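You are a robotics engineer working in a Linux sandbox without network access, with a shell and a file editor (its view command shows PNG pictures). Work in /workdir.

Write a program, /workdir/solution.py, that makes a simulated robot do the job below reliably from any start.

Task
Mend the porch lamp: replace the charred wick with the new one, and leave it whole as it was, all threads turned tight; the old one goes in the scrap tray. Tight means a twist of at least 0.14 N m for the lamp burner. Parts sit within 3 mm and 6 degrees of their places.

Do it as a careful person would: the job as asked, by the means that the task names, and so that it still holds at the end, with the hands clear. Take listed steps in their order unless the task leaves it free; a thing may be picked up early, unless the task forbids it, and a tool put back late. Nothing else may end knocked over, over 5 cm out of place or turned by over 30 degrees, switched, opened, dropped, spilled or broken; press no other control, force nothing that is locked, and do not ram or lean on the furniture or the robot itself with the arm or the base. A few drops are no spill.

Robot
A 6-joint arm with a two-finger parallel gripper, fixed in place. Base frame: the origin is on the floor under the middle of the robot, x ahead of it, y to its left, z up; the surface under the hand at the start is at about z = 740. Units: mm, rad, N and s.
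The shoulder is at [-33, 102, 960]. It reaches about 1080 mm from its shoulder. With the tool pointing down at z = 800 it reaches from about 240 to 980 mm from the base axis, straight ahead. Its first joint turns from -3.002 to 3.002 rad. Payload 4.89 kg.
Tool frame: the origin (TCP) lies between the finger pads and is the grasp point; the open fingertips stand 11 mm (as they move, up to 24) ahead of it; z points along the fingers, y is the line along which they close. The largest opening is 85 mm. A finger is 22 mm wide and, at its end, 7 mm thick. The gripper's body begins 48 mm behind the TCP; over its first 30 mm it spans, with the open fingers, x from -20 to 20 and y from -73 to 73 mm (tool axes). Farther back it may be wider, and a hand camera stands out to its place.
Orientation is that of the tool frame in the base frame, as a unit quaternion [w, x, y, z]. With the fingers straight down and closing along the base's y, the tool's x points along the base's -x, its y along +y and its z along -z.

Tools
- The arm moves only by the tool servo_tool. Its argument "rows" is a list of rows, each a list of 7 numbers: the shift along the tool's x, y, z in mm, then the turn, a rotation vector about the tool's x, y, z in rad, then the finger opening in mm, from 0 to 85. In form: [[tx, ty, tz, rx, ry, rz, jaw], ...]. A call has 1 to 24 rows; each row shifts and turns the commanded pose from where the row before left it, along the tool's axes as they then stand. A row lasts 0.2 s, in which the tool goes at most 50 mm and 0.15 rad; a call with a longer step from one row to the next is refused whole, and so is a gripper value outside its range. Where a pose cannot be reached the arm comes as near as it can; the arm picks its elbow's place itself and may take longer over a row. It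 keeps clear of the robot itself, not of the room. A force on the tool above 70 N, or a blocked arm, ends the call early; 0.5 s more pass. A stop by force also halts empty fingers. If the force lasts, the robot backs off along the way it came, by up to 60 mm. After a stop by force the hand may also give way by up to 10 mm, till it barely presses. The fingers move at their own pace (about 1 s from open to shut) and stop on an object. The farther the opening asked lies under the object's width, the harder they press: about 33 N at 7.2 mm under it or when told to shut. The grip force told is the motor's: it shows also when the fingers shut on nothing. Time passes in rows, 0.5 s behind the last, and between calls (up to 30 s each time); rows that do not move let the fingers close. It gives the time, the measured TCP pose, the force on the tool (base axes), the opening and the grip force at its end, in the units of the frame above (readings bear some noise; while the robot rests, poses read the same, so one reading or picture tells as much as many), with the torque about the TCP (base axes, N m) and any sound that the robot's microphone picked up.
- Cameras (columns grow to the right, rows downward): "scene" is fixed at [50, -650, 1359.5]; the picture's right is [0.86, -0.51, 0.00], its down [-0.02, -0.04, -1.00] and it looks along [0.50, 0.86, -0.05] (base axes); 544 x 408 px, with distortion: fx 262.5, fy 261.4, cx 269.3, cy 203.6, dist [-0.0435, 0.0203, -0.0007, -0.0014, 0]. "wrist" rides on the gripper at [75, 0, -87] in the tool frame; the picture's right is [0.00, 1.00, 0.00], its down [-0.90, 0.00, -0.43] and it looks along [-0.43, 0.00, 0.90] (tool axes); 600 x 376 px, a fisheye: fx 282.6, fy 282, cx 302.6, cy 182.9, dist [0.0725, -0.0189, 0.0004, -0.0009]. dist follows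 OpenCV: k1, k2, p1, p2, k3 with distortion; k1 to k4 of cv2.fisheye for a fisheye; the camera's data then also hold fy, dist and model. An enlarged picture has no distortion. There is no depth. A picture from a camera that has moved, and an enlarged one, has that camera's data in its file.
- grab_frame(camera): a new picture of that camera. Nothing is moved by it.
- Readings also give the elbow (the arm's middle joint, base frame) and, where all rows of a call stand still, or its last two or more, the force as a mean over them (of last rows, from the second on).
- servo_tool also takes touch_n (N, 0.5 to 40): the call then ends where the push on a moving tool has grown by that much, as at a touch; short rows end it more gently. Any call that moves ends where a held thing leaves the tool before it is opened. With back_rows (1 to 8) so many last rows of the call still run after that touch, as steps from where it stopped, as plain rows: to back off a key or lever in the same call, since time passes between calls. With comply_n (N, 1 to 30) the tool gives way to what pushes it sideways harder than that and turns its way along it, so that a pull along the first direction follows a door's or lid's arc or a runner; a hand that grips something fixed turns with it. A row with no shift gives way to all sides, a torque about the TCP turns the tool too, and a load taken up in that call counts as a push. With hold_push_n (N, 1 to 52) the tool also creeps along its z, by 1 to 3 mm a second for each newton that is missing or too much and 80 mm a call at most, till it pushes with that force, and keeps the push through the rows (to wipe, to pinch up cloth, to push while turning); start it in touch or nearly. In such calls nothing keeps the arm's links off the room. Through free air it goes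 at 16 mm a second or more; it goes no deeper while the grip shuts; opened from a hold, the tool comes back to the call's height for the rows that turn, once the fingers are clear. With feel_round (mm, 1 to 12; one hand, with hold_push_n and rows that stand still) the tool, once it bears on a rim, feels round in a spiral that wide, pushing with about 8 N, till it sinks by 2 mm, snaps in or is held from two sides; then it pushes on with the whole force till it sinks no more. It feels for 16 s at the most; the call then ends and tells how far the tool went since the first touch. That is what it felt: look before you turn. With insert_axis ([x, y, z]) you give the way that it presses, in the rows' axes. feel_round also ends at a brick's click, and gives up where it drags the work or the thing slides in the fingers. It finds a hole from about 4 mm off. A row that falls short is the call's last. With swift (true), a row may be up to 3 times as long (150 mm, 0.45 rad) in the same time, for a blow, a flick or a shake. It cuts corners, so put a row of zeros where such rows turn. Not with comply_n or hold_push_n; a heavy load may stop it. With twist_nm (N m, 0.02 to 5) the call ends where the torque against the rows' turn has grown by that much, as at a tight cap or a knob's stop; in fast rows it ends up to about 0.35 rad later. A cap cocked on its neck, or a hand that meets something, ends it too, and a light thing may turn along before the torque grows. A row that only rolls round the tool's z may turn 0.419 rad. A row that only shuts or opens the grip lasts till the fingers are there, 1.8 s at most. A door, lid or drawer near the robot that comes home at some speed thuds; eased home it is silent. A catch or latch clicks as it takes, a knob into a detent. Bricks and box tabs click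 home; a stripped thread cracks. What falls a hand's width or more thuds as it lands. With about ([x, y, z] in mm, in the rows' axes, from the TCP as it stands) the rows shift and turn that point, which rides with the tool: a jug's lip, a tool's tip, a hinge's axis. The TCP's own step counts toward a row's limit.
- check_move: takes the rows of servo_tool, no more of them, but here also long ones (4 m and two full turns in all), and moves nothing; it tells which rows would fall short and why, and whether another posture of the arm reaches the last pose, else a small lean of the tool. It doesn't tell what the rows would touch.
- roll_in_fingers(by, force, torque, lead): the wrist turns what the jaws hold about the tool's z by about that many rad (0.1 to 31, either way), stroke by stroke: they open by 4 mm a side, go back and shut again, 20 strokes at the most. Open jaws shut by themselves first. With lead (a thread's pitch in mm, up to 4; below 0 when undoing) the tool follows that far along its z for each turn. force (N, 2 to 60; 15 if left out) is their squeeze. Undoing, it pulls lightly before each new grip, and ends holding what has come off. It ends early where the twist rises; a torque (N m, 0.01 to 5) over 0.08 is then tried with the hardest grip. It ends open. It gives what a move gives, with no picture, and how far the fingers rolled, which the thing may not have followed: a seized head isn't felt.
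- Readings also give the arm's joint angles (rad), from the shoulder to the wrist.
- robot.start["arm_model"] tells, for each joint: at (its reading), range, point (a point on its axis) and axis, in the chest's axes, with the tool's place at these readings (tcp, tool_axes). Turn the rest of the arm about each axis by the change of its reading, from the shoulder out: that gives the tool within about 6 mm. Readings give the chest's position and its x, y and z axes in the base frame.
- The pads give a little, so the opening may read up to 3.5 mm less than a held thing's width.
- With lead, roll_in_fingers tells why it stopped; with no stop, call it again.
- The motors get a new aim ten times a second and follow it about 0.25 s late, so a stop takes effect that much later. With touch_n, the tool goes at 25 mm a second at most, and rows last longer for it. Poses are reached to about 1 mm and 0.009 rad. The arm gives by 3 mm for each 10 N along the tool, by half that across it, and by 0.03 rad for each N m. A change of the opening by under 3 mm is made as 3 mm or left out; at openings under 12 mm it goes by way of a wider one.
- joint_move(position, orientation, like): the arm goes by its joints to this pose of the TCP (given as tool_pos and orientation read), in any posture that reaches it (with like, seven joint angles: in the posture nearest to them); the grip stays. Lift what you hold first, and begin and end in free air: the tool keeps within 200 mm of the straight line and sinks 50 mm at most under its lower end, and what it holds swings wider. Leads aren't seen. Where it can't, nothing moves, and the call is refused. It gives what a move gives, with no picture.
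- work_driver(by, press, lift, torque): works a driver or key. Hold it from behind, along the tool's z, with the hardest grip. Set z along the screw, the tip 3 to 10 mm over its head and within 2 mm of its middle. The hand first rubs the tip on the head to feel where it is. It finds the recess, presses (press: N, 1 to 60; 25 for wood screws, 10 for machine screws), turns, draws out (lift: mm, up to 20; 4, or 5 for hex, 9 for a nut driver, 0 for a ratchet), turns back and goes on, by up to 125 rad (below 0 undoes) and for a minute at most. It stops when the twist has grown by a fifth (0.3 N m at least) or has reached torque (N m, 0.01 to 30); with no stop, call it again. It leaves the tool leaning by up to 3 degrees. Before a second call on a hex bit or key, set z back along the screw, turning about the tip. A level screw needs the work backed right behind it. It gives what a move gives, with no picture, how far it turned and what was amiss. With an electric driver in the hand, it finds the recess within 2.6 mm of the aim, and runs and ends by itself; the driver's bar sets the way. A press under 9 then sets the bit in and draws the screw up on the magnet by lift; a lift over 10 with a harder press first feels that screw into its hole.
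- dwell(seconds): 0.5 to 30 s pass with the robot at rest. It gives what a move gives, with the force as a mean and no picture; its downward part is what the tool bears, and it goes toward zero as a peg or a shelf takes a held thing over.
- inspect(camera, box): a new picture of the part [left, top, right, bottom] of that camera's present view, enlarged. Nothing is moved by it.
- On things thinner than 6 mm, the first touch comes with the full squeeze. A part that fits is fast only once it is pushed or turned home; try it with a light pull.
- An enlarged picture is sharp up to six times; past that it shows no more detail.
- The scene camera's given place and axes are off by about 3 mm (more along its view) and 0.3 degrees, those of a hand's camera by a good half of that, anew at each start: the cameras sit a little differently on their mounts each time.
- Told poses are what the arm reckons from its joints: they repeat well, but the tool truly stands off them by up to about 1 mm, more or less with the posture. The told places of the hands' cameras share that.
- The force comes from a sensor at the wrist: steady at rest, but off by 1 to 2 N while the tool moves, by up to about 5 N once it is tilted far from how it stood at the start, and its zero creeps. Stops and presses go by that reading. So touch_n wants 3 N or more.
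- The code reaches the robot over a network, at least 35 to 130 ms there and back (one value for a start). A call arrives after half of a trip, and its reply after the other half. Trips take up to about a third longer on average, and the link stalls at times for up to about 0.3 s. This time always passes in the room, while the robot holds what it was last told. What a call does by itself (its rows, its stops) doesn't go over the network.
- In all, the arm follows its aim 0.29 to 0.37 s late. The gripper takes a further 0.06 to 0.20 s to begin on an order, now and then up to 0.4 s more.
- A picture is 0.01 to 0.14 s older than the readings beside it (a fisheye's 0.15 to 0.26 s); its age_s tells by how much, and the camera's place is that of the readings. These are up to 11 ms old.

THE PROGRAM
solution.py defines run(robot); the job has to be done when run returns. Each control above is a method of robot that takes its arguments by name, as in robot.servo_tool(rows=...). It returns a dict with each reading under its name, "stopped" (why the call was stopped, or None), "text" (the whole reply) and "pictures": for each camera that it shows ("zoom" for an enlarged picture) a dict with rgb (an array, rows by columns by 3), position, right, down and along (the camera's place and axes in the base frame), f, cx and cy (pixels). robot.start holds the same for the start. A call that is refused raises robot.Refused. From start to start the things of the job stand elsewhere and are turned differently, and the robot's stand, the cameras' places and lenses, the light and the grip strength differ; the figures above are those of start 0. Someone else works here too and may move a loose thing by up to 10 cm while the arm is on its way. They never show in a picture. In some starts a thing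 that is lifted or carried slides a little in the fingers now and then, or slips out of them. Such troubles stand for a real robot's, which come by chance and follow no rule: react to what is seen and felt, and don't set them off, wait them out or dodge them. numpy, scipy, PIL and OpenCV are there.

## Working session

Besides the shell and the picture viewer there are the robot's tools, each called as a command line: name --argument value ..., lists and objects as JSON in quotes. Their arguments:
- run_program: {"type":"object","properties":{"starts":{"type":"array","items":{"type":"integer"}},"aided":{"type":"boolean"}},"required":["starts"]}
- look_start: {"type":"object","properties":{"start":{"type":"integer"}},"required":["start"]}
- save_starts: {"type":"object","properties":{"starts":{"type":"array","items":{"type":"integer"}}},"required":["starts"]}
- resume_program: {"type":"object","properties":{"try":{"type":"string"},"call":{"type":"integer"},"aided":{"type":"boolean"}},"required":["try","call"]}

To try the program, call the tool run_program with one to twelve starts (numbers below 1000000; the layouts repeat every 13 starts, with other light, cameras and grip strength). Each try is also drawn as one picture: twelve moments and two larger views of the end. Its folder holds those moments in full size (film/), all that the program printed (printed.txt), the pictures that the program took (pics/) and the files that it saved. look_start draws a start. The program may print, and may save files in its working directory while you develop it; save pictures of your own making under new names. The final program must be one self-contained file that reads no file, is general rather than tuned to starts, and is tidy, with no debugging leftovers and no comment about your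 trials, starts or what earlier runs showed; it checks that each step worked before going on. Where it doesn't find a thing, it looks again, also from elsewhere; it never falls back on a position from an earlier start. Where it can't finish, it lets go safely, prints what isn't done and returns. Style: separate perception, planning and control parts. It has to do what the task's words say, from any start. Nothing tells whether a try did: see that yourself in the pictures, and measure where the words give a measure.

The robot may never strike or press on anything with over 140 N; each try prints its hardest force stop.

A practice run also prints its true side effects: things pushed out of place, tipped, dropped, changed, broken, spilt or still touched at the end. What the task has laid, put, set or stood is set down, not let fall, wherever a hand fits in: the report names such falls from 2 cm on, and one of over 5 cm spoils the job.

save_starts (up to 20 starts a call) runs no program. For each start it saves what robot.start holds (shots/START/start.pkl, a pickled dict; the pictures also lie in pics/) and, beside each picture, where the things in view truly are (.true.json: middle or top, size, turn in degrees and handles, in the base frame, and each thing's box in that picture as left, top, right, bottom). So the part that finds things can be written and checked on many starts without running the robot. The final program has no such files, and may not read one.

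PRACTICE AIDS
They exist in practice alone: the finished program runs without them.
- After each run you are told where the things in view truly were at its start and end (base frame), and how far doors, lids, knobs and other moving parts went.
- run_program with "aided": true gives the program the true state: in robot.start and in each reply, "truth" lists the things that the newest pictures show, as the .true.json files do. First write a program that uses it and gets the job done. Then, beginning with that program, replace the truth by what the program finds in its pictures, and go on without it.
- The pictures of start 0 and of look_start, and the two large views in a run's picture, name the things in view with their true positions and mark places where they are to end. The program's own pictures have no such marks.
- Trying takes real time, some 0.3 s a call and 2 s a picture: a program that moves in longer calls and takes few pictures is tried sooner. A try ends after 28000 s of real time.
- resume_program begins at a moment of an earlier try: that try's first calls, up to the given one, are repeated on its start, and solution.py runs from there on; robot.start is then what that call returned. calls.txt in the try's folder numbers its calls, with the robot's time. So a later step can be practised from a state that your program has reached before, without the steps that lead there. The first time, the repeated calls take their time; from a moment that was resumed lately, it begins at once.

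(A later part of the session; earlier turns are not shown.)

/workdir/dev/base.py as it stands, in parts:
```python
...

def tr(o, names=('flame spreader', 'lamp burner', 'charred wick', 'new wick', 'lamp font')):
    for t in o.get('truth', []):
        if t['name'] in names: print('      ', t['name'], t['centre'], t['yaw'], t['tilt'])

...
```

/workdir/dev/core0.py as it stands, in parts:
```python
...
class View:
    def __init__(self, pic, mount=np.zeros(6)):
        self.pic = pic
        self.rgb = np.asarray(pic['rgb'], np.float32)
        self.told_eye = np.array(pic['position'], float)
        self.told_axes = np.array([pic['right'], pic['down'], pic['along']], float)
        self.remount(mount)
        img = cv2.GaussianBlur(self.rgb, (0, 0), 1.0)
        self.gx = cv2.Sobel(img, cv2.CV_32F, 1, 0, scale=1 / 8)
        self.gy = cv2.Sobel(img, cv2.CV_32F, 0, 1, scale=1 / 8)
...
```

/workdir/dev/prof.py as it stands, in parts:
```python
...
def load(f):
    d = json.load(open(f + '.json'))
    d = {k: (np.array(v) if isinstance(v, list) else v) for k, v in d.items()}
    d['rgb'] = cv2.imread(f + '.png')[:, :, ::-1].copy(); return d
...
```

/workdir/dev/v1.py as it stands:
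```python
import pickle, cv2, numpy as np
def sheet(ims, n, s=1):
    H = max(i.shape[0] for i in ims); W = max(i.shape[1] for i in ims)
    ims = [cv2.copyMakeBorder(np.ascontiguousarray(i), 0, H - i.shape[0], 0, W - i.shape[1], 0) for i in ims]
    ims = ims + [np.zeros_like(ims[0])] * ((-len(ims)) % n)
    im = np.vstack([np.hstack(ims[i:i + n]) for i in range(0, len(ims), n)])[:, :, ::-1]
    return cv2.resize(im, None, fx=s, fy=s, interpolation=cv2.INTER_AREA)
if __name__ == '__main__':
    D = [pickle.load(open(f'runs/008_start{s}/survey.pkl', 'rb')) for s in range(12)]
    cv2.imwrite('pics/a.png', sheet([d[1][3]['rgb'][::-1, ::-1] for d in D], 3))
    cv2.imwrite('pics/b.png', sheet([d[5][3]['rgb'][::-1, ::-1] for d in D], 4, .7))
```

View /workdir/pics/a.png

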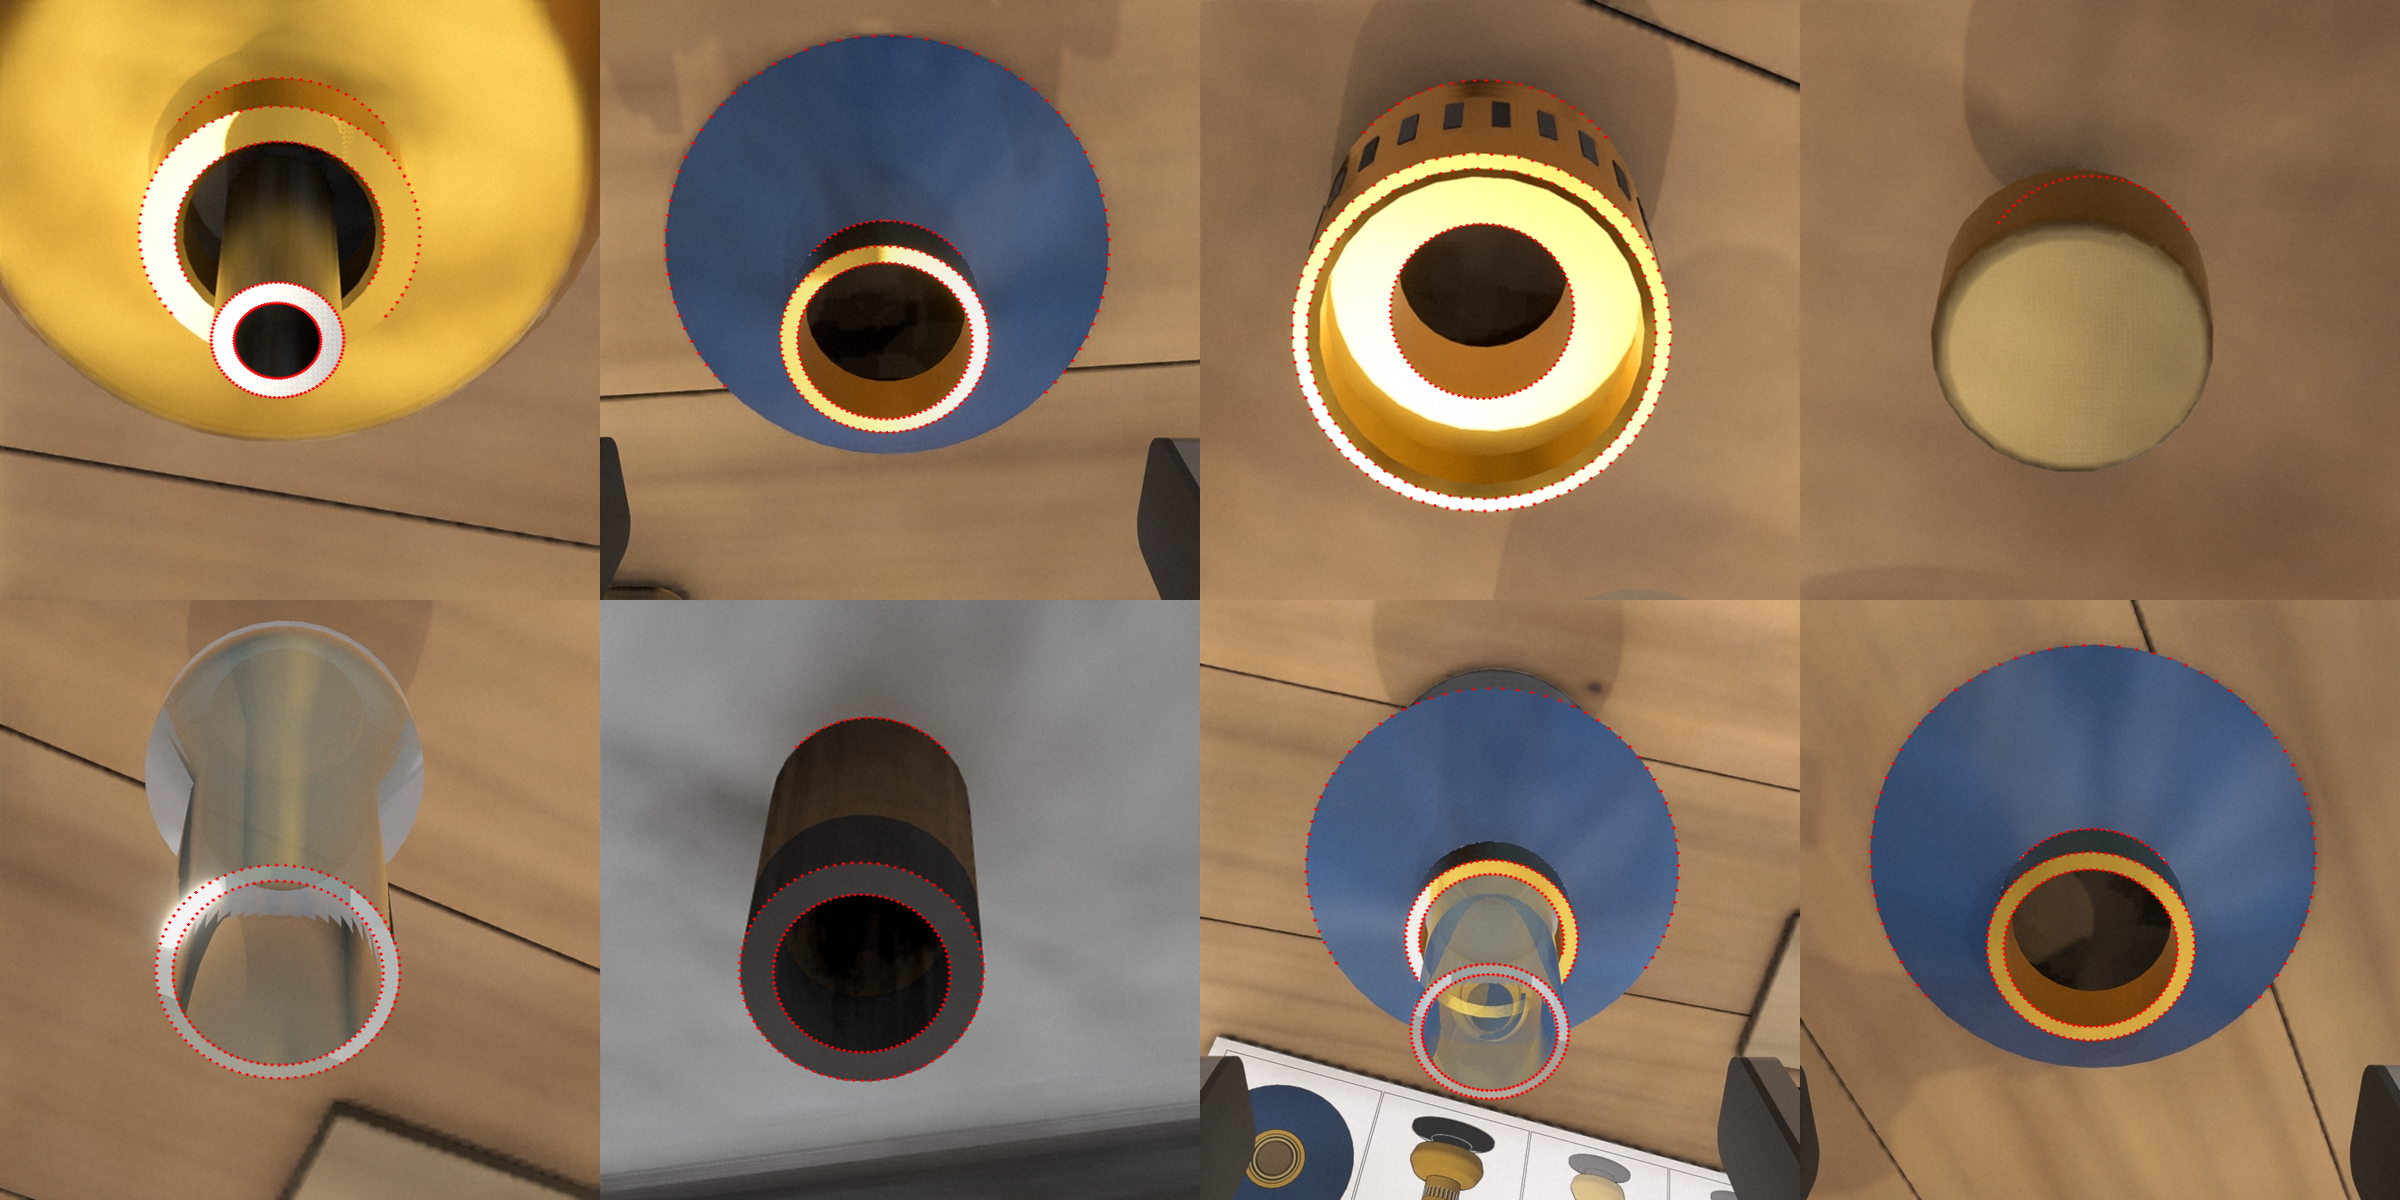

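```bash
mkdir -p /workdir/src; cd /workdir; cat > src/10_shapes.py <<'EOF'
"""Mend the porch lamp: take it apart, change the wick and put it together again.

Sections: shapes, perception, planning, control, and the job that ties them together.
Lengths are in mm and angles in rad, in the robot's base frame unless said otherwise.
"""
from dataclasses import dataclass, replace

import cv2
import numpy as np
from scipy import ndimage
from scipy.spatial.transform import Rotation

TABLE_Z = 740.0
UP = np.array([0.0, 0.0, 1.0])


class Trouble(Exception):
    """A step did not work."""


def unit(v):
    v = np.asarray(v, float)
    return v / np.linalg.norm(v, axis=-1, keepdims=True)


def turn(rotvec):
    return Rotation.from_rotvec(rotvec).as_matrix()


def turn_between(a, b):
    """The shortest rotation that takes the direction a to the direction b."""
    normal = np.cross(a, b)
    sine = np.linalg.norm(normal)
    return turn(normal * np.arctan2(sine, a @ b) / max(sine, 1e-9))


def level(heading):
    """The level direction with this heading."""
    return np.array([np.cos(heading), np.sin(heading), 0.0])


def at_height(point, z):
    return np.array([point[0], point[1], z], float)


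def apart(a, b):
    """The distance of two points as seen from above."""
    return float(np.hypot(a[0] - b[0], a[1] - b[1]))


def wrap(angle):
    return (angle + np.pi) % (2 * np.pi) - np.pi


# ======================================================================================
# Shapes: every part of the lamp is a solid of revolution
# ======================================================================================

class Part:
    """A turned part. Points of its outline are (radius, height above its foot)."""

    CELL = 0.25

    def __init__(self, name, outer, inner, rings, seat=0.0, width=0.0, grip=0.0, squeeze=0.0):
        self.name = name
        self.outer = np.array(outer, float)    # the outer wall, from the foot up
        self.rings = rings                     # the creases that show as edges
        self.seat = seat                       # its foot above the table, in the whole lamp
        self.width = width                     # between the pads
        self.grip = grip                       # the TCP above its foot while it is held
        self.squeeze = squeeze                 # how far under its width the jaws are driven
        self.radius, self.height = self.outer.max(axis=0)
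        cells = np.round(np.array(outer + inner[::-1]) / self.CELL).astype(np.int32) + [0, 1]
        section = np.zeros(cells.max(axis=0)[::-1] + 3, np.uint8)
        cv2.fillPoly(section, [cells], 1)
        self.section = cv2.erode(section, np.ones((3, 3), np.uint8)).astype(bool)

    def contains(self, radius, height):
        row = np.clip(height / self.CELL + 1.5, 0, self.section.shape[0] - 1).astype(int)
        column = np.clip(radius / self.CELL + 0.5, 0, self.section.shape[1] - 1).astype(int)
        return self.section[row, column]


FONT = Part("font",
            outer=[(61.8, 0), (61.8, 6), (30, 10), (30, 20), (46, 30), (52, 48), (43, 69),
                   (18.4, 78), (18.4, 89), (7.5, 89), (7.5, 116)],
            inner=[(0, 0), (0, 80), (4.9, 80), (4.9, 116)],
            rings=[(7.5, 116), (4.9, 116), (18.4, 89), (13.65, 89), (18.4, 78.2)])
WICK_WALL = dict(outer=[(11.42, 0), (11.42, 41.8)], inner=[(8.27, 0), (8.27, 41.8)],
                 rings=[(11.42, 41.8), (8.27, 41.8), (11.42, 0)],
                 seat=78.2, width=21.1, grip=42.0, squeeze=6.0)
OLD_WICK = Part("charred wick", **WICK_WALL)
NEW_WICK = Part("new wick", **WICK_WALL)
BURNER = Part("burner", outer=[(24.33, 0), (24.33, 45)],
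              inner=[(19, 0), (19, 14), (12.35, 14), (12.35, 34.1), (21, 34.1), (21, 43.5),
                     (22.49, 45)],
              rings=[(24.33, 45), (22.49, 45), (12.35, 34.1), (24.33, 0)],
              seat=78.0, width=46.3, grip=42.0, squeeze=10.0)
SPREADER = Part("flame spreader",
                outer=[(3.0, 0), (4.25, 1.5), (4.25, 18), (7.4, 18), (7.4, 26), (13.4, 26),
                       (13.4, 38.6), (12.2, 40)],
                inner=[(0, 0), (0, 40)],
                rings=[(13.1, 39.4), (13.4, 26), (7.4, 18), (3.0, 0)],
                seat=98.0, width=26.5, grip=51.0, squeeze=10.0)
CHIMNEY = Part("glass chimney",
               outer=[(20.1, 0), (20.1, 18), (27.7, 37), (27.7, 54), (17.1, 74), (16.45, 135)],
               inner=[(17.9, 0), (17.9, 18), (25.4, 37), (25.4, 54), (14.9, 74), (14.18, 135)],
               rings=[(16.45, 135), (14.18, 135), (27.7, 37)],
               seat=112.0, width=33.0, grip=120.0, squeeze=6.0)
SHADE = Part("enamel shade", outer=[(61.77, 2.2), (23.43, 29.6), (23.43, 48.2)],
             inner=[(59, 0), (19.6, 28), (19.6, 48.2)],
             rings=[(23.43, 48.2), (19.6, 48.2), (23.43, 29.6), (61.77, 2.2)],
             seat=151.5, width=46.3, grip=53.0, squeeze=10.0)


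@dataclass(frozen=True, eq=False)
class Body:
    """A part at a place: the middle of its foot and the way that its axis points."""

    part: Part
    foot: np.ndarray
    axis: np.ndarray = None

    def __post_init__(self):
        if self.axis is None:
            object.__setattr__(self, "axis", UP)

    def at(self, height):
        return self.foot + height * self.axis

    @property
    def middle(self):
        return self.at(self.part.height / 2)

    @property
    def top(self):
        return self.at(self.part.height)

    @property
    def tilt(self):
        return float(np.arccos(np.clip(self.axis[2], -1, 1)))

    def shifted(self, step):
        return replace(self, foot=self.foot + step)

    def turned(self, rotation, pivot):
        return Body(self.part, pivot + rotation @ (self.foot - pivot), rotation @ self.axis)

    def hides(self, points, eye):
        """Which points does this body cover, as seen from the eye?"""
        rays = unit(eye - points)
        bound = np.hypot(self.part.radius, self.part.height / 2)
        first = np.maximum(((self.middle - points) * rays).sum(axis=1) - bound, 1.0)
        steps = first[:, None] + np.arange(0, 2 * bound, 0.8)
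        path = (points - self.foot)[:, None] + steps[..., None] * rays[:, None]
        height = path @ self.axis
        radius = np.sqrt(np.maximum((path * path).sum(axis=2) - height ** 2, 0))
        return self.part.contains(radius, height).any(axis=1)

    def outline(self, eye, spacing):
        """Points and directions of the creases and silhouettes that face the eye."""
        to_eye = eye - self.foot
        eye_height = to_eye @ self.axis
        across = to_eye - eye_height * self.axis + 1e-6
        near = unit(across)
        side = np.cross(self.axis, near)
        points, tangents = [], []
        for radius, height in self.part.rings:
            count = int(np.clip(2 * np.pi * radius / spacing, 12, 120 / spacing))
            angle = np.linspace(0, 2 * np.pi, count, endpoint=False)[:, None]
            points.append(self.at(height) + radius * (np.cos(angle) * near + np.sin(angle) * side))
            tangents.append(np.cos(angle) * side - np.sin(angle) * near)
        for (r0, h0), (r1, h1) in zip(self.part.outer, self.part.outer[1:]):
            if h1 - h0 < 6 or self.part is FONT and h0 < 78:
                continue
            cosine = (r0 + (r1 - r0) / (h1 - h0) * (eye_height - h0)) / np.linalg.norm(across)
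            if abs(cosine) > 0.95:
                continue
            share = np.linspace(0.1, 0.9, max(2, int((h1 - h0) / spacing / 1.5)))[:, None]
            for sign in (-1, 1):
                out = cosine * near + sign * np.sqrt(1 - cosine ** 2) * side
                low, high = self.at(h0) + r0 * out, self.at(h1) + r1 * out
                points.append(low + share * (high - low))
                tangents.append(np.tile(unit(high - low), (len(share), 1)))
        points, tangents = np.vstack(points), np.vstack(tangents)
        seen = ~self.hides(points, eye)
        return points[seen], tangents[seen]


@dataclass(frozen=True, eq=False)
class Hand:
    """The gripper at a pose, as a few boxes."""

    pos: np.ndarray
    rot: np.ndarray
    gap: float

    CAMERA = np.array([75.0, 0.0, -87.0])

    @property
    def tip(self):
        """How far the fingertips stand ahead of the TCP; they advance as they close."""
        return np.sqrt(57.0 ** 2 - (self.gap / 2 - 6) ** 2) - 32.8

    def boxes(self):
        half, tip = self.gap / 2, self.tip
        boxes = [((-38, -45, -140), (38, 45, -48))]
        for x, (y0, y1), (z0, z1) in ((11.5, (half - 0.3, half + 18), (tip - 39, tip + 0.5)),
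                                      (20, (0.6 * half, 73), (-60, tip - 37))):
            boxes += [((-x, y0, z0), (x, y1, z1)), ((-x, -y1, z0), (x, -y0, z1))]
        return np.array(boxes, float)

    def hides(self, points, eye):
        start = (eye - self.pos) @ self.rot
        rays = (points - eye) @ self.rot + 1e-9
        crossings = (self.boxes()[:, :, None, :] - start) / rays
        enter, leave = crossings.min(axis=1).max(axis=2), crossings.max(axis=1).min(axis=2)
        return ((enter < leave) & (enter < 1) & (leave > 0)).any(axis=0)

EOF
cat > src/20_percept.py <<'EOF'

# ======================================================================================
# Perception: pictures in, places of things out
# ======================================================================================

class View:
    """A picture of the hand camera, with the camera's place corrected by its mount error."""

    def __init__(self, picture, hand, mount_error):
        self.picture, self.hand = picture, hand
        self.rgb = np.asarray(picture["rgb"], np.float32)
        self.axes = np.array([picture["right"], picture["down"], picture["along"]], float)
        self.eye = np.array(picture["position"], float) + mount_error @ self.axes
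        self.size = np.array(self.rgb.shape[1::-1])
        self.gradient = self._gradient(self.rgb)
        self._evidence = {}

    @staticmethod
    def _gradient(rgb):
        """Colour gradients, in units of the weakest one that counts as an edge."""
        smooth = cv2.GaussianBlur(rgb, (0, 0), 1.0)
        gx, gy = cv2.Sobel(smooth, -1, 1, 0, scale=0.125), cv2.Sobel(smooth, -1, 0, 1, scale=0.125)
        floor = max(1.5, 2.2 * float(np.median(np.sqrt((gx * gx + gy * gy).sum(axis=2)))))
        return gx / floor, gy / floor

    def project(self, points):
        return lens(self.picture, (points - self.eye) @ self.axes.T)

    def shows(self, points, blockers=()):
        """Which points are in the picture and not covered?"""
        pixels = self.project(points)
        seen = ((pixels > 4) & (pixels < self.size - 5)).all(axis=1)
        for blocker in (self.hand, *blockers):
            if seen.any():
                seen[seen] = ~blocker.hides(points[seen], self.eye)
        return seen

    def scale(self, point):
        """Pixels per mm at this point."""
        return self.picture["f"] / max((point - self.eye) @ self.axes[2], 20.0)

    def colours(self, points, blur=0.0):
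        pixels = self.project(points).astype(np.float32).reshape(-1, points.shape[-2], 2)
        rgb = cv2.GaussianBlur(self.rgb, (0, 0), blur) if blur else self.rgb
        return cv2.remap(rgb, pixels[..., 0], pixels[..., 1], cv2.INTER_LINEAR).reshape(points.shape)

    def normals(self, points, tangents):
        pixels = self.project(points)
        return pixels, unit(self.project(points + 0.1 * tangents) - pixels)[:, ::-1] * [1, -1]

    def edges_near(self, pixels, normals, reach):
        """The offset of the best edge along each normal, and whether there is one."""
        steps = np.arange(-np.ceil(reach) - 0.5, np.ceil(reach) + 0.6, 0.5)
        probes = (pixels[:, None] + steps[:, None] * normals[:, None]).astype(np.float32)
        gx, gy = (cv2.remap(g, probes[..., 0], probes[..., 1], cv2.INTER_LINEAR)
                  for g in self.gradient)
        nx, ny = normals[:, 0, None, None], normals[:, 1, None, None]
        across = np.linalg.norm(gx * nx + gy * ny, axis=2)
        along = np.linalg.norm(gy * nx - gx * ny, axis=2)[:, 1:-1]
        left, mid, right = across[:, :-2], across[:, 1:-1], across[:, 2:]
        peaks = (mid >= left) & (mid > right) & (mid > 2 * along) & (mid > 1)
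        merit = peaks * mid / (mid + 3) * np.exp(-(steps[1:-1] / reach) ** 2)
        best = np.arange(len(pixels)), merit.argmax(axis=1)
        bend = np.maximum(2 * mid[best] - left[best] - right[best], 1e-6)
        found = merit[best] > 0
        return found * (steps[1:-1][best[1]] + 0.25 * (right[best] - left[best]) / bend), found

    def evidence(self, shrink):
        """For each of 12 directions, a small picture of how much edge lies that way."""
        if shrink not in self._evidence:
            small = cv2.resize(self.rgb, None, fx=1 / shrink, fy=1 / shrink,
                               interpolation=cv2.INTER_AREA)
            gx, gy = self._gradient(small)
            xx, xy, yy = (gx * gx).sum(axis=2), (gx * gy).sum(axis=2), (gy * gy).sum(axis=2)
            layers = []
            for angle in np.arange(12) * np.pi / 12:
                c, s = np.cos(angle), np.sin(angle)
                energy = np.maximum(c * c * xx + 2 * c * s * xy + s * s * yy, 0)
                layer = energy / (energy + 2) * (energy / (xx + yy + 1e-6)) ** 4
                layer[[0, -1]] = layer[:, [0, -1]] = 0
                layers.append(layer)
            self._evidence[shrink] = np.array(layers, np.float32)
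        return self._evidence[shrink]


def lens(picture, ahead):
    """Pixels of points that are given in the camera's axes."""
    across, depth = ahead[..., :2], ahead[..., 2:]
    if picture.get("model") != "fisheye":
        return across / np.maximum(depth, 1.0) * picture["f"] + [picture["cx"], picture["cy"]]
    radius = np.maximum(np.linalg.norm(across, axis=-1, keepdims=True), 1e-9)
    angle = np.minimum(np.arctan2(radius, depth), 1.4)
    bent = angle * np.polyval([*picture["dist"][::-1], 1.0], angle ** 2)
    return across / radius * bent * [picture["f"], picture["fy"]] + [picture["cx"], picture["cy"]]


@dataclass(frozen=True, eq=False)
class Sighting:
    body: Body
    support: float    # the share of its edges in view that the picture bears out
    in_view: float    # the share of its edges that is in view

    @property
    def score(self):
        return self.support * min(1.0, self.in_view / 0.5)


def visible_outline(view, body, blockers, spacing):
    points, tangents = body.outline(view.eye, spacing)
    seen = view.shows(points, blockers)
    return points[seen], tangents[seen], seen.mean()


def fit(view, body, freedom, blockers=(), basis=np.eye(3), slack=1.0):
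    """Move a body until its edges lie on those of the picture.

    freedom: how far it may shift along and turn about each column of basis (standard deviations).
    slack: how far its edges may be off to begin with.
    """
    scale = view.scale(body.middle)
    spread = np.array(freedom, float)
    moved = np.zeros(6)
    for reach in (1.5 * slack, slack, slack, 0.6 * slack, 0.4, 0.3, 0.3):
        points, tangents, in_view = visible_outline(view, body, blockers, 1.0)
        if len(points) < 15:
            return Sighting(body, 0.0, 0.0)
        pixels, normals = view.normals(points, tangents)
        reach = max(2.0, reach * scale)
        offsets, found = view.edges_near(pixels, normals, reach)
        pivot = body.top
        motions = [*basis.T, *(np.cross(axis, points - pivot) for axis in basis.T)]
        slopes = np.array([((view.project(points + 1e-3 * motion) - pixels) * normals).sum(axis=1)
                           for motion in motions]).T * 1e3
        step = np.zeros(6)
        for _ in range(4):
            weights = 0.25 * found / (1 + ((offsets - slopes @ step) / (0.35 * reach)) ** 2)
            step = np.linalg.solve(slopes.T @ (slopes * weights[:, None]) + np.diag(spread ** -2),
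                                   slopes.T @ (weights * offsets) - moved / spread ** 2)
        moved += step
        body = body.turned(turn(basis @ step[3:]), pivot).shifted(basis @ step[:3])
    close = abs(offsets - slopes @ step) < 0.7 + 0.12 * scale
    return Sighting(body, float((found & close).mean()), float(in_view))


def scan(view, body, shifts, step, blockers=()):
    """How well the body's edges match the picture after each of these shifts."""
    points, tangents, in_view = visible_outline(view, body, blockers, 1.5 + step)
    if in_view < 0.2:
        return np.zeros(len(shifts))
    shrink = max(1.0, round(2 * view.scale(body.middle) * step / 1.7) / 2)
    evidence = view.evidence(shrink)
    normals = view.normals(points, tangents)[1]
    layer = np.round(np.arctan2(normals[:, 1], normals[:, 0]) * 12 / np.pi).astype(int) % 12
    ahead = (points - view.eye) @ view.axes.T + (shifts @ view.axes.T)[:, None]
    pixels = ((lens(view.picture, ahead) + 0.5) / shrink).astype(int)
    rows = np.clip(pixels[..., 1], 0, evidence.shape[1] - 1)
    columns = np.clip(pixels[..., 0], 0, evidence.shape[2] - 1)
    return evidence[layer, rows, columns].mean(axis=1) * min(1.0, in_view / 0.5)


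def grid(first, second, half, step):
    """A square of shifts along two directions."""
    ticks = np.arange(-np.round(half / step), np.round(half / step) + 1) * step
    return (ticks[:, None, None] * first + ticks[None, :, None] * second).reshape(-1, 3)


def best_match(view, guesses, shifts, step, freedom, blockers=(), basis=np.eye(3), tries=4):
    """Scan round every guess, then fit the most promising places."""
    leads = []
    for guess in guesses:
        scores = scan(view, guess, shifts, step, blockers)
        leads.append((scores.max(), guess.shifted(shifts[scores.argmax()])))
    leads.sort(key=lambda lead: -lead[0])
    return max((fit(view, body, freedom, blockers, basis, step) for _, body in leads[:tries]),
               key=lambda sighting: sighting.score)


def find_upright(view, guess, half, blockers=(), rises=(0.0,)):
    """Look for a standing part within half of where it is guessed to be."""
    east, north = np.eye(3)[:2]
    step = 1.0 if half < 70 else 1.5
    tile = min(half, 18.0)
    tiles = grid(east, north, half - tile, 2 * tile)
    guesses = [guess.shifted(tile_shift + rise * UP) for tile_shift in tiles for rise in rises]
    return best_match(view, guesses, grid(east, north, tile, step), step,
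                      (20, 20, 2, 0.004, 0.004, 0.004), blockers)


def find_in_hand(view, guess):
    """Look for a held part, which may have slid or swung between the pads."""
    hand = view.hand
    pivot = hand.pos + (hand.tip - 8) * hand.rot[:, 2]
    guess = guess.shifted(-((guess.at((pivot - guess.foot) @ guess.axis) - hand.pos) @ hand.rot[:, 1])
                          * hand.rot[:, 1])
    swings = np.linspace(-0.42, 0.42, 29 if guess.part.height + guess.part.radius > 80 else 15)
    guesses = [guess.turned(turn(swing * hand.rot[:, 1]), pivot) for swing in swings]
    shifts = grid(hand.rot[:, 0], hand.rot[:, 2], 16, 0.8)
    return best_match(view, guesses, shifts, 0.8, (10, 1, 10, 0.02, 0.3, 0.05), basis=hand.rot)

EOF
cat > dev/lib.py <<'EOF'
import sys, pickle, glob, json, time, re
sys.path.insert(0, '/workdir/dev')
from v1 import sheet
exec(''.join(open(f).read() for f in sorted(glob.glob('/workdir/src/*.py'))))
def overlay(view, bodies, blockers=(), text=''):
    im = np.clip(view.rgb, 0, 255).astype(np.uint8).copy()
    for b in bodies:
        P, T, _ = visible_outline(view, b, blockers, 1.0)
        if len(P) == 0: continue
        px, n = view.normals(P, T); off, ok = view.edges_near(px, n, 2.5)
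        ok &= abs(off) < .7 + .12 * view.scale(b.middle)
        for u, k in zip(px, ok): cv2.circle(im, tuple(np.round(u * 16).astype(int).tolist()), 20, (0, 255, 0) if k else (255, 0, 0), -1, cv2.LINE_AA, 4)
    im = im[::-1, ::-1].copy()
    cv2.putText(im, text, (4, 18), 0, .55, (255, 0, 255), 2)
    return im
def loadpic(f):
    d = json.load(open(f + '.json'))
    d = {k: (np.array(v) if isinstance(v, list) else v) for k, v in d.items()}
    d['rgb'] = cv2.imread(f + '.png')[:, :, ::-1].copy(); return d
def hand_of(pic, gap):
    A = np.array([pic['right'], pic['down'], pic['along']]); M = np.array([[0, 1, 0], [-.903, 0, -.4296], [-.4296, 0, .903]])
    R = A.T @ M
    return Hand(pic['position'] - R @ Hand.CAMERA, R, gap)
def desc(s): return f'{s.body.part.name} foot {s.body.foot.round(2)} axis {s.body.axis.round(3)} sup {s.support:.2f} view {s.in_view:.2f}'
EOF
cat > dev/t1.py <<'EOF'
exec(open('/workdir/dev/lib.py').read())
M = pickle.load(open('runs/007_start0/multi.pkl', 'rb')); mount = np.array([2.72, .2, .2])
G = dict(font=(FONT, [437, 567, 740]), shade=(SHADE, [511, 394, 740]), burner=(BURNER, [292, 524, 740]), spreader=(SPREADER, [351, 471, 740]), chimney=(CHIMNEY, [301, 609, 740]), old=(OLD_WICK, [726, 401, 744]))
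ims = []
for i, (n, p, R, pic, _) in enumerate(M):
    v = View(pic, Hand(p, R, 85), mount); t = time.time()
    s = find_upright(v, Body(G[n][0], np.array(G[n][1], float) + [5, -4, 0]), 15)
    print(desc(s), round(time.time() - t, 2))
    if i % 3 == 0: ims.append(overlay(v, [s.body]))
for f, part, gap, grip in (('004_start0/pics/110_zoom', SPREADER, 26.5, 50), ('005_start0/pics/169_zoom', BURNER, 46.3, 42), ('005_start0/pics/201_zoom', OLD_WICK, 22.8, 42), ('003_start0/pics/070_wrist', CHIMNEY, 34, 118), ('003_start0/pics/034_wrist', SHADE, 46, 52)):
    pic = loadpic('runs/' + f); h = hand_of(pic, gap); v = View(pic, h, mount); t = time.time()
    s = find_in_hand(v, Body(part, h.pos - grip * UP)); print(desc(s), ((s.body.foot - h.pos) @ h.rot).round(2), round(time.time() - t, 2)); ims.append(overlay(v, [s.body]))
pic = loadpic('runs/004_start0/pics/124_zoom'); v = View(pic, hand_of(pic, 85), mount); s = find_upright(v, Body(SPREADER, np.array([351., 471, 740])), 10); print(desc(s)); ims.append(overlay(v, [s.body]))
cv2.imwrite('pics/a.png', sheet(ims, 4))
EOF
python3 dev/t1.py
```

```text
font foot [437.13 566.81 740.09] axis [-0.    -0.002  1.   ] sup 0.94 view 1.00 0.06
font foot [437.36 566.71 739.93] axis [-0.     0.001  1.   ] sup 0.96 view 1.00 0.06
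font foot [437.1  566.56 740.06] axis [ 0.002 -0.001  1.   ] sup 0.86 view 1.00 0.06
enamel shade foot [511.65 392.8  739.8 ] axis [-0.    -0.001  1.   ] sup 0.94 view 1.00 0.06
enamel shade foot [511.82 392.98 740.07] axis [0.    0.001 1.   ] sup 0.95 view 1.00 0.06
enamel shade foot [511.67 392.78 740.  ] axis [ 0.001 -0.001  1.   ] sup 0.95 view 1.00 0.06
burner foot [291.71 523.48 740.12] axis [-0.    -0.002  1.   ] sup 0.95 view 1.00 0.04
burner foot [292.04 523.55 739.92] axis [-0.     0.001  1.   ] sup 0.97 view 1.00 0.04
burner foot [291.94 523.37 740.04] axis [ 0.002 -0.001  1.   ] sup 0.97 view 1.00 0.04
flame spreader foot [351.28 470.53 737.14] axis [-0. -0.  1.] sup 0.67 view 1.00 0.02
flame spreader foot [351.67 469.85 739.49] axis [ 0.001 -0.     1.   ] sup 0.85 view 1.00 0.02
flame spreader foot [350.77 469.78 739.51] axis [-0.001  0.     1.   ] sup 0.80 view 1.00 0.02
glass chimney foot [301.06 608.   739.95] axis [0.001 0.001 1.   ] sup 0.87 view 1.00 0.05
glass chimney foot [300.87 608.73 740.  ] axis [ 0.002 -0.001  1.   ] sup 0.92 view 1.00 0.05
glass chimney foot [301.53 608.1  740.24] axis [-0.001 -0.001  1.   ] sup 0.91 view 1.00 0.06
charred wick foot [726.5  400.13 744.8 ] axis [-0.001 -0.002  1.   ] sup 0.99 view 1.00 0.02
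charred wick foot [726.81 400.02 744.35] axis [0.    0.001 1.   ] sup 1.00 view 1.00 0.03
charred wick foot [726.68 399.78 744.77] axis [ 0.002 -0.001  1.   ] sup 0.99 view 1.00 0.02
flame spreader foot [437.48 566.55 898.78] axis [-0.004  0.006  1.   ] sup 0.81 view 0.76 [-7.100e-01 -2.000e-02  5.133e+01] 0.12
burner foot [439.23 566.32 919.52] axis [-0.008  0.006  1.   ] sup 0.96 view 0.61 [-0.4  -0.14 43.59] 0.24
charred wick foot [437.28 566.3  887.62] axis [ 0.    -0.002  1.   ] sup 0.83 view 0.57 [-0.19  0.2  42.57] 0.13
glass chimney foot [438.24 564.96 923.97] axis [-0.056 -0.05   0.997] sup 0.61 view 0.50 [ -0.21  -1.3  106.04] 0.54
enamel shade foot [ 437.64  566.54 1018.07] axis [0.01  0.001 1.   ] sup 0.81 view 0.61 [-2.00e-02 -4.00e-02  5.25e+01] 0.67
flame spreader foot [351.85 470.52 739.5 ] axis [-0.002 -0.003  1.   ] sup 0.86 view 1.00
```

View /workdir/pics/a.png

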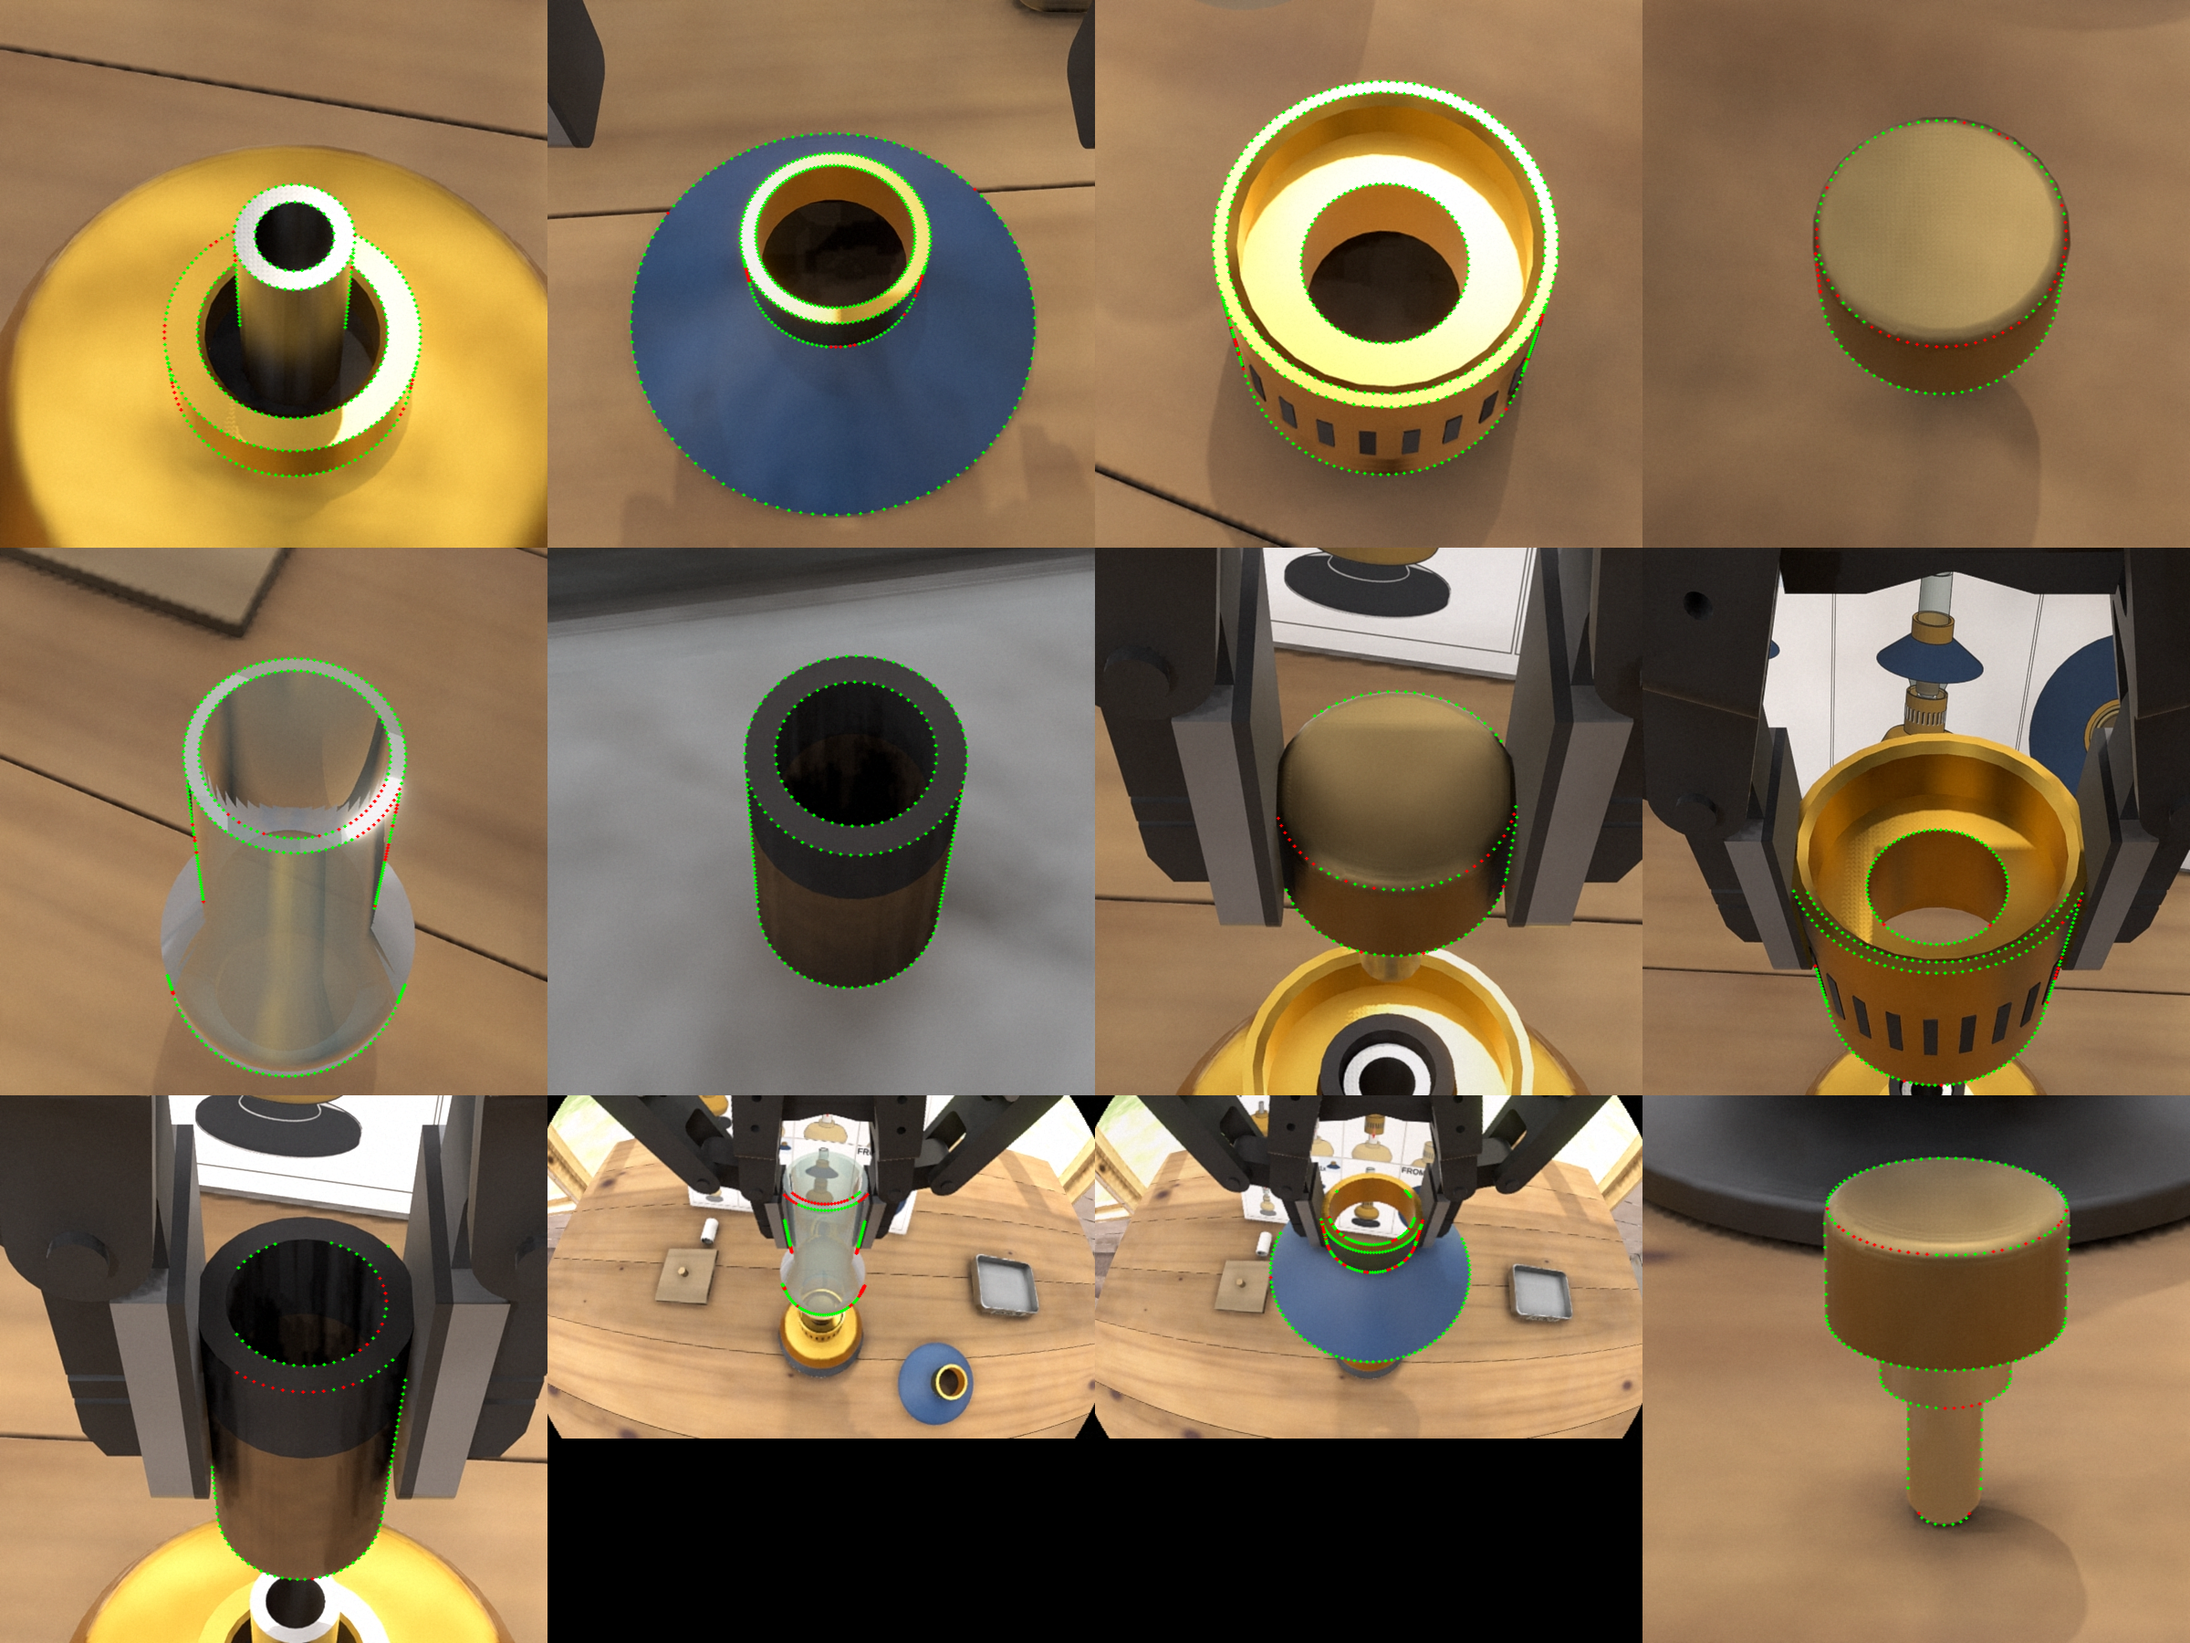

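```bash
cd /workdir; python3 - <<'EOF'
import re
p='src/10_shapes.py'; s=open(p).read()
s=s.replace("boxes = [((-38, -45, -140), (38, 45, -48))]","boxes = [((-21, -45, -140), (21, 45, -48))]")
s=s.replace("(20, (0.6 * half, 73), (-60, tip - 37))","(20, (min(half, 10 + 0.35 * half), 73), (-60, tip - 37))")
s=s.replace("rings=[(13.1, 39.4), (13.4, 26), (7.4, 18), (3.0, 0)],","rings=[(13.35, 39.05), (13.4, 26), (7.4, 18), (4.25, 1.5)],")
s=s.replace("""            points.append(self.at(height) + radius * (np.cos(angle) * near""","""            if self.part is SPREADER and height > 30:    # a rounded edge shows only as a skyline
                angle = angle[np.cos(angle[:, 0]) < 0.2]
            points.append(self.at(height) + radius * (np.cos(angle) * near""")
open(p,'w').write(s)
EOF
python3 dev/t1.py | grep -n -E "spreader|\] [0-9.]+$"
cat > dev/t2.py <<'EOF'
exec(open('/workdir/dev/lib.py').read())
ims = []
for s in range(12):
    n, p, R, pic, tr = pickle.load(open(f'runs/008_start{s}/survey.pkl', 'rb'))[1]
    v = View(pic, Hand(p, R, 85), np.zeros(3))
    X, Y = np.meshgrid(np.arange(-200, 1100, 3.), np.arange(1200, -150, -3.)); P = np.stack([X, Y, 0 * X + 750], -1)
    seen = v.shows(P.reshape(-1, 3)).reshape(X.shape); c = v.colours(P)
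    y = (c[..., 1] - c[..., 2]) / (c[..., 1] + c[..., 2] + 10)
    near = seen & (np.hypot(X - p[0], Y - p[1]) < 250); w = np.median(y[near])
    print(s, w)
    im = cv2.applyColorMap(np.clip(y / w * 128, 0, 255).astype(np.uint8), cv2.COLORMAP_JET)[:, :, ::-1] * seen[..., None]
    im = np.ascontiguousarray(im)
    for r in (450, 600, 900): cv2.circle(im, (int(260 / 3), 400), r // 3, (255, 255, 255), 1)
    ims.append(im)
cv2.imwrite('pics/b.png', sheet(ims, 4))
EOF
python3 dev/t2.py
```

```text
10:flame spreader foot [351.18 470.37 737.46] axis [-0. -0.  1.] sup 0.85 view 1.00 0.02
11:flame spreader foot [351.8  469.71 738.94] axis [-0.     0.001  1.   ] sup 1.00 view 1.00 0.02
12:flame spreader foot [350.02 469.97 736.63] axis [ 0.001 -0.     1.   ] sup 0.74 view 1.00 0.02
19:flame spreader foot [437.58 567.01 898.68] axis [-0.005 -0.007  1.   ] sup 0.91 view 0.81 [-1.12  0.21 51.44] 0.11
20:burner foot [439.19 566.29 919.64] axis [-0.009  0.006  1.   ] sup 0.95 view 0.84 [-0.35 -0.14 43.46] 0.28
21:charred wick foot [437.29 566.31 887.6 ] axis [ 0.    -0.002  1.   ] sup 0.87 view 0.86 [-0.2   0.2  42.59] 0.15
22:glass chimney foot [435.69 563.58 911.15] axis [0.008 0.007 1.   ] sup 0.64 view 0.95 [  2.49  -0.38 118.87] 0.85
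23:enamel shade foot [ 437.64  566.5  1017.92] axis [0.012 0.002 1.   ] sup 0.85 view 0.88 [ 1.000e-02 -7.000e-02  5.266e+01] 0.91
24:flame spreader foot [351.57 470.24 739.65] axis [ 0.001 -0.001  1.   ] sup 0.87 view 1.00
0 0.15982774
1 0.14674442
2 0.15221752
3 0.15901653
4 0.1398995
5 0.16812177
6 0.15087464
7 0.13705885
8 0.15595987
9 0.16170749
10 0.16198865
11 0.1523938
```

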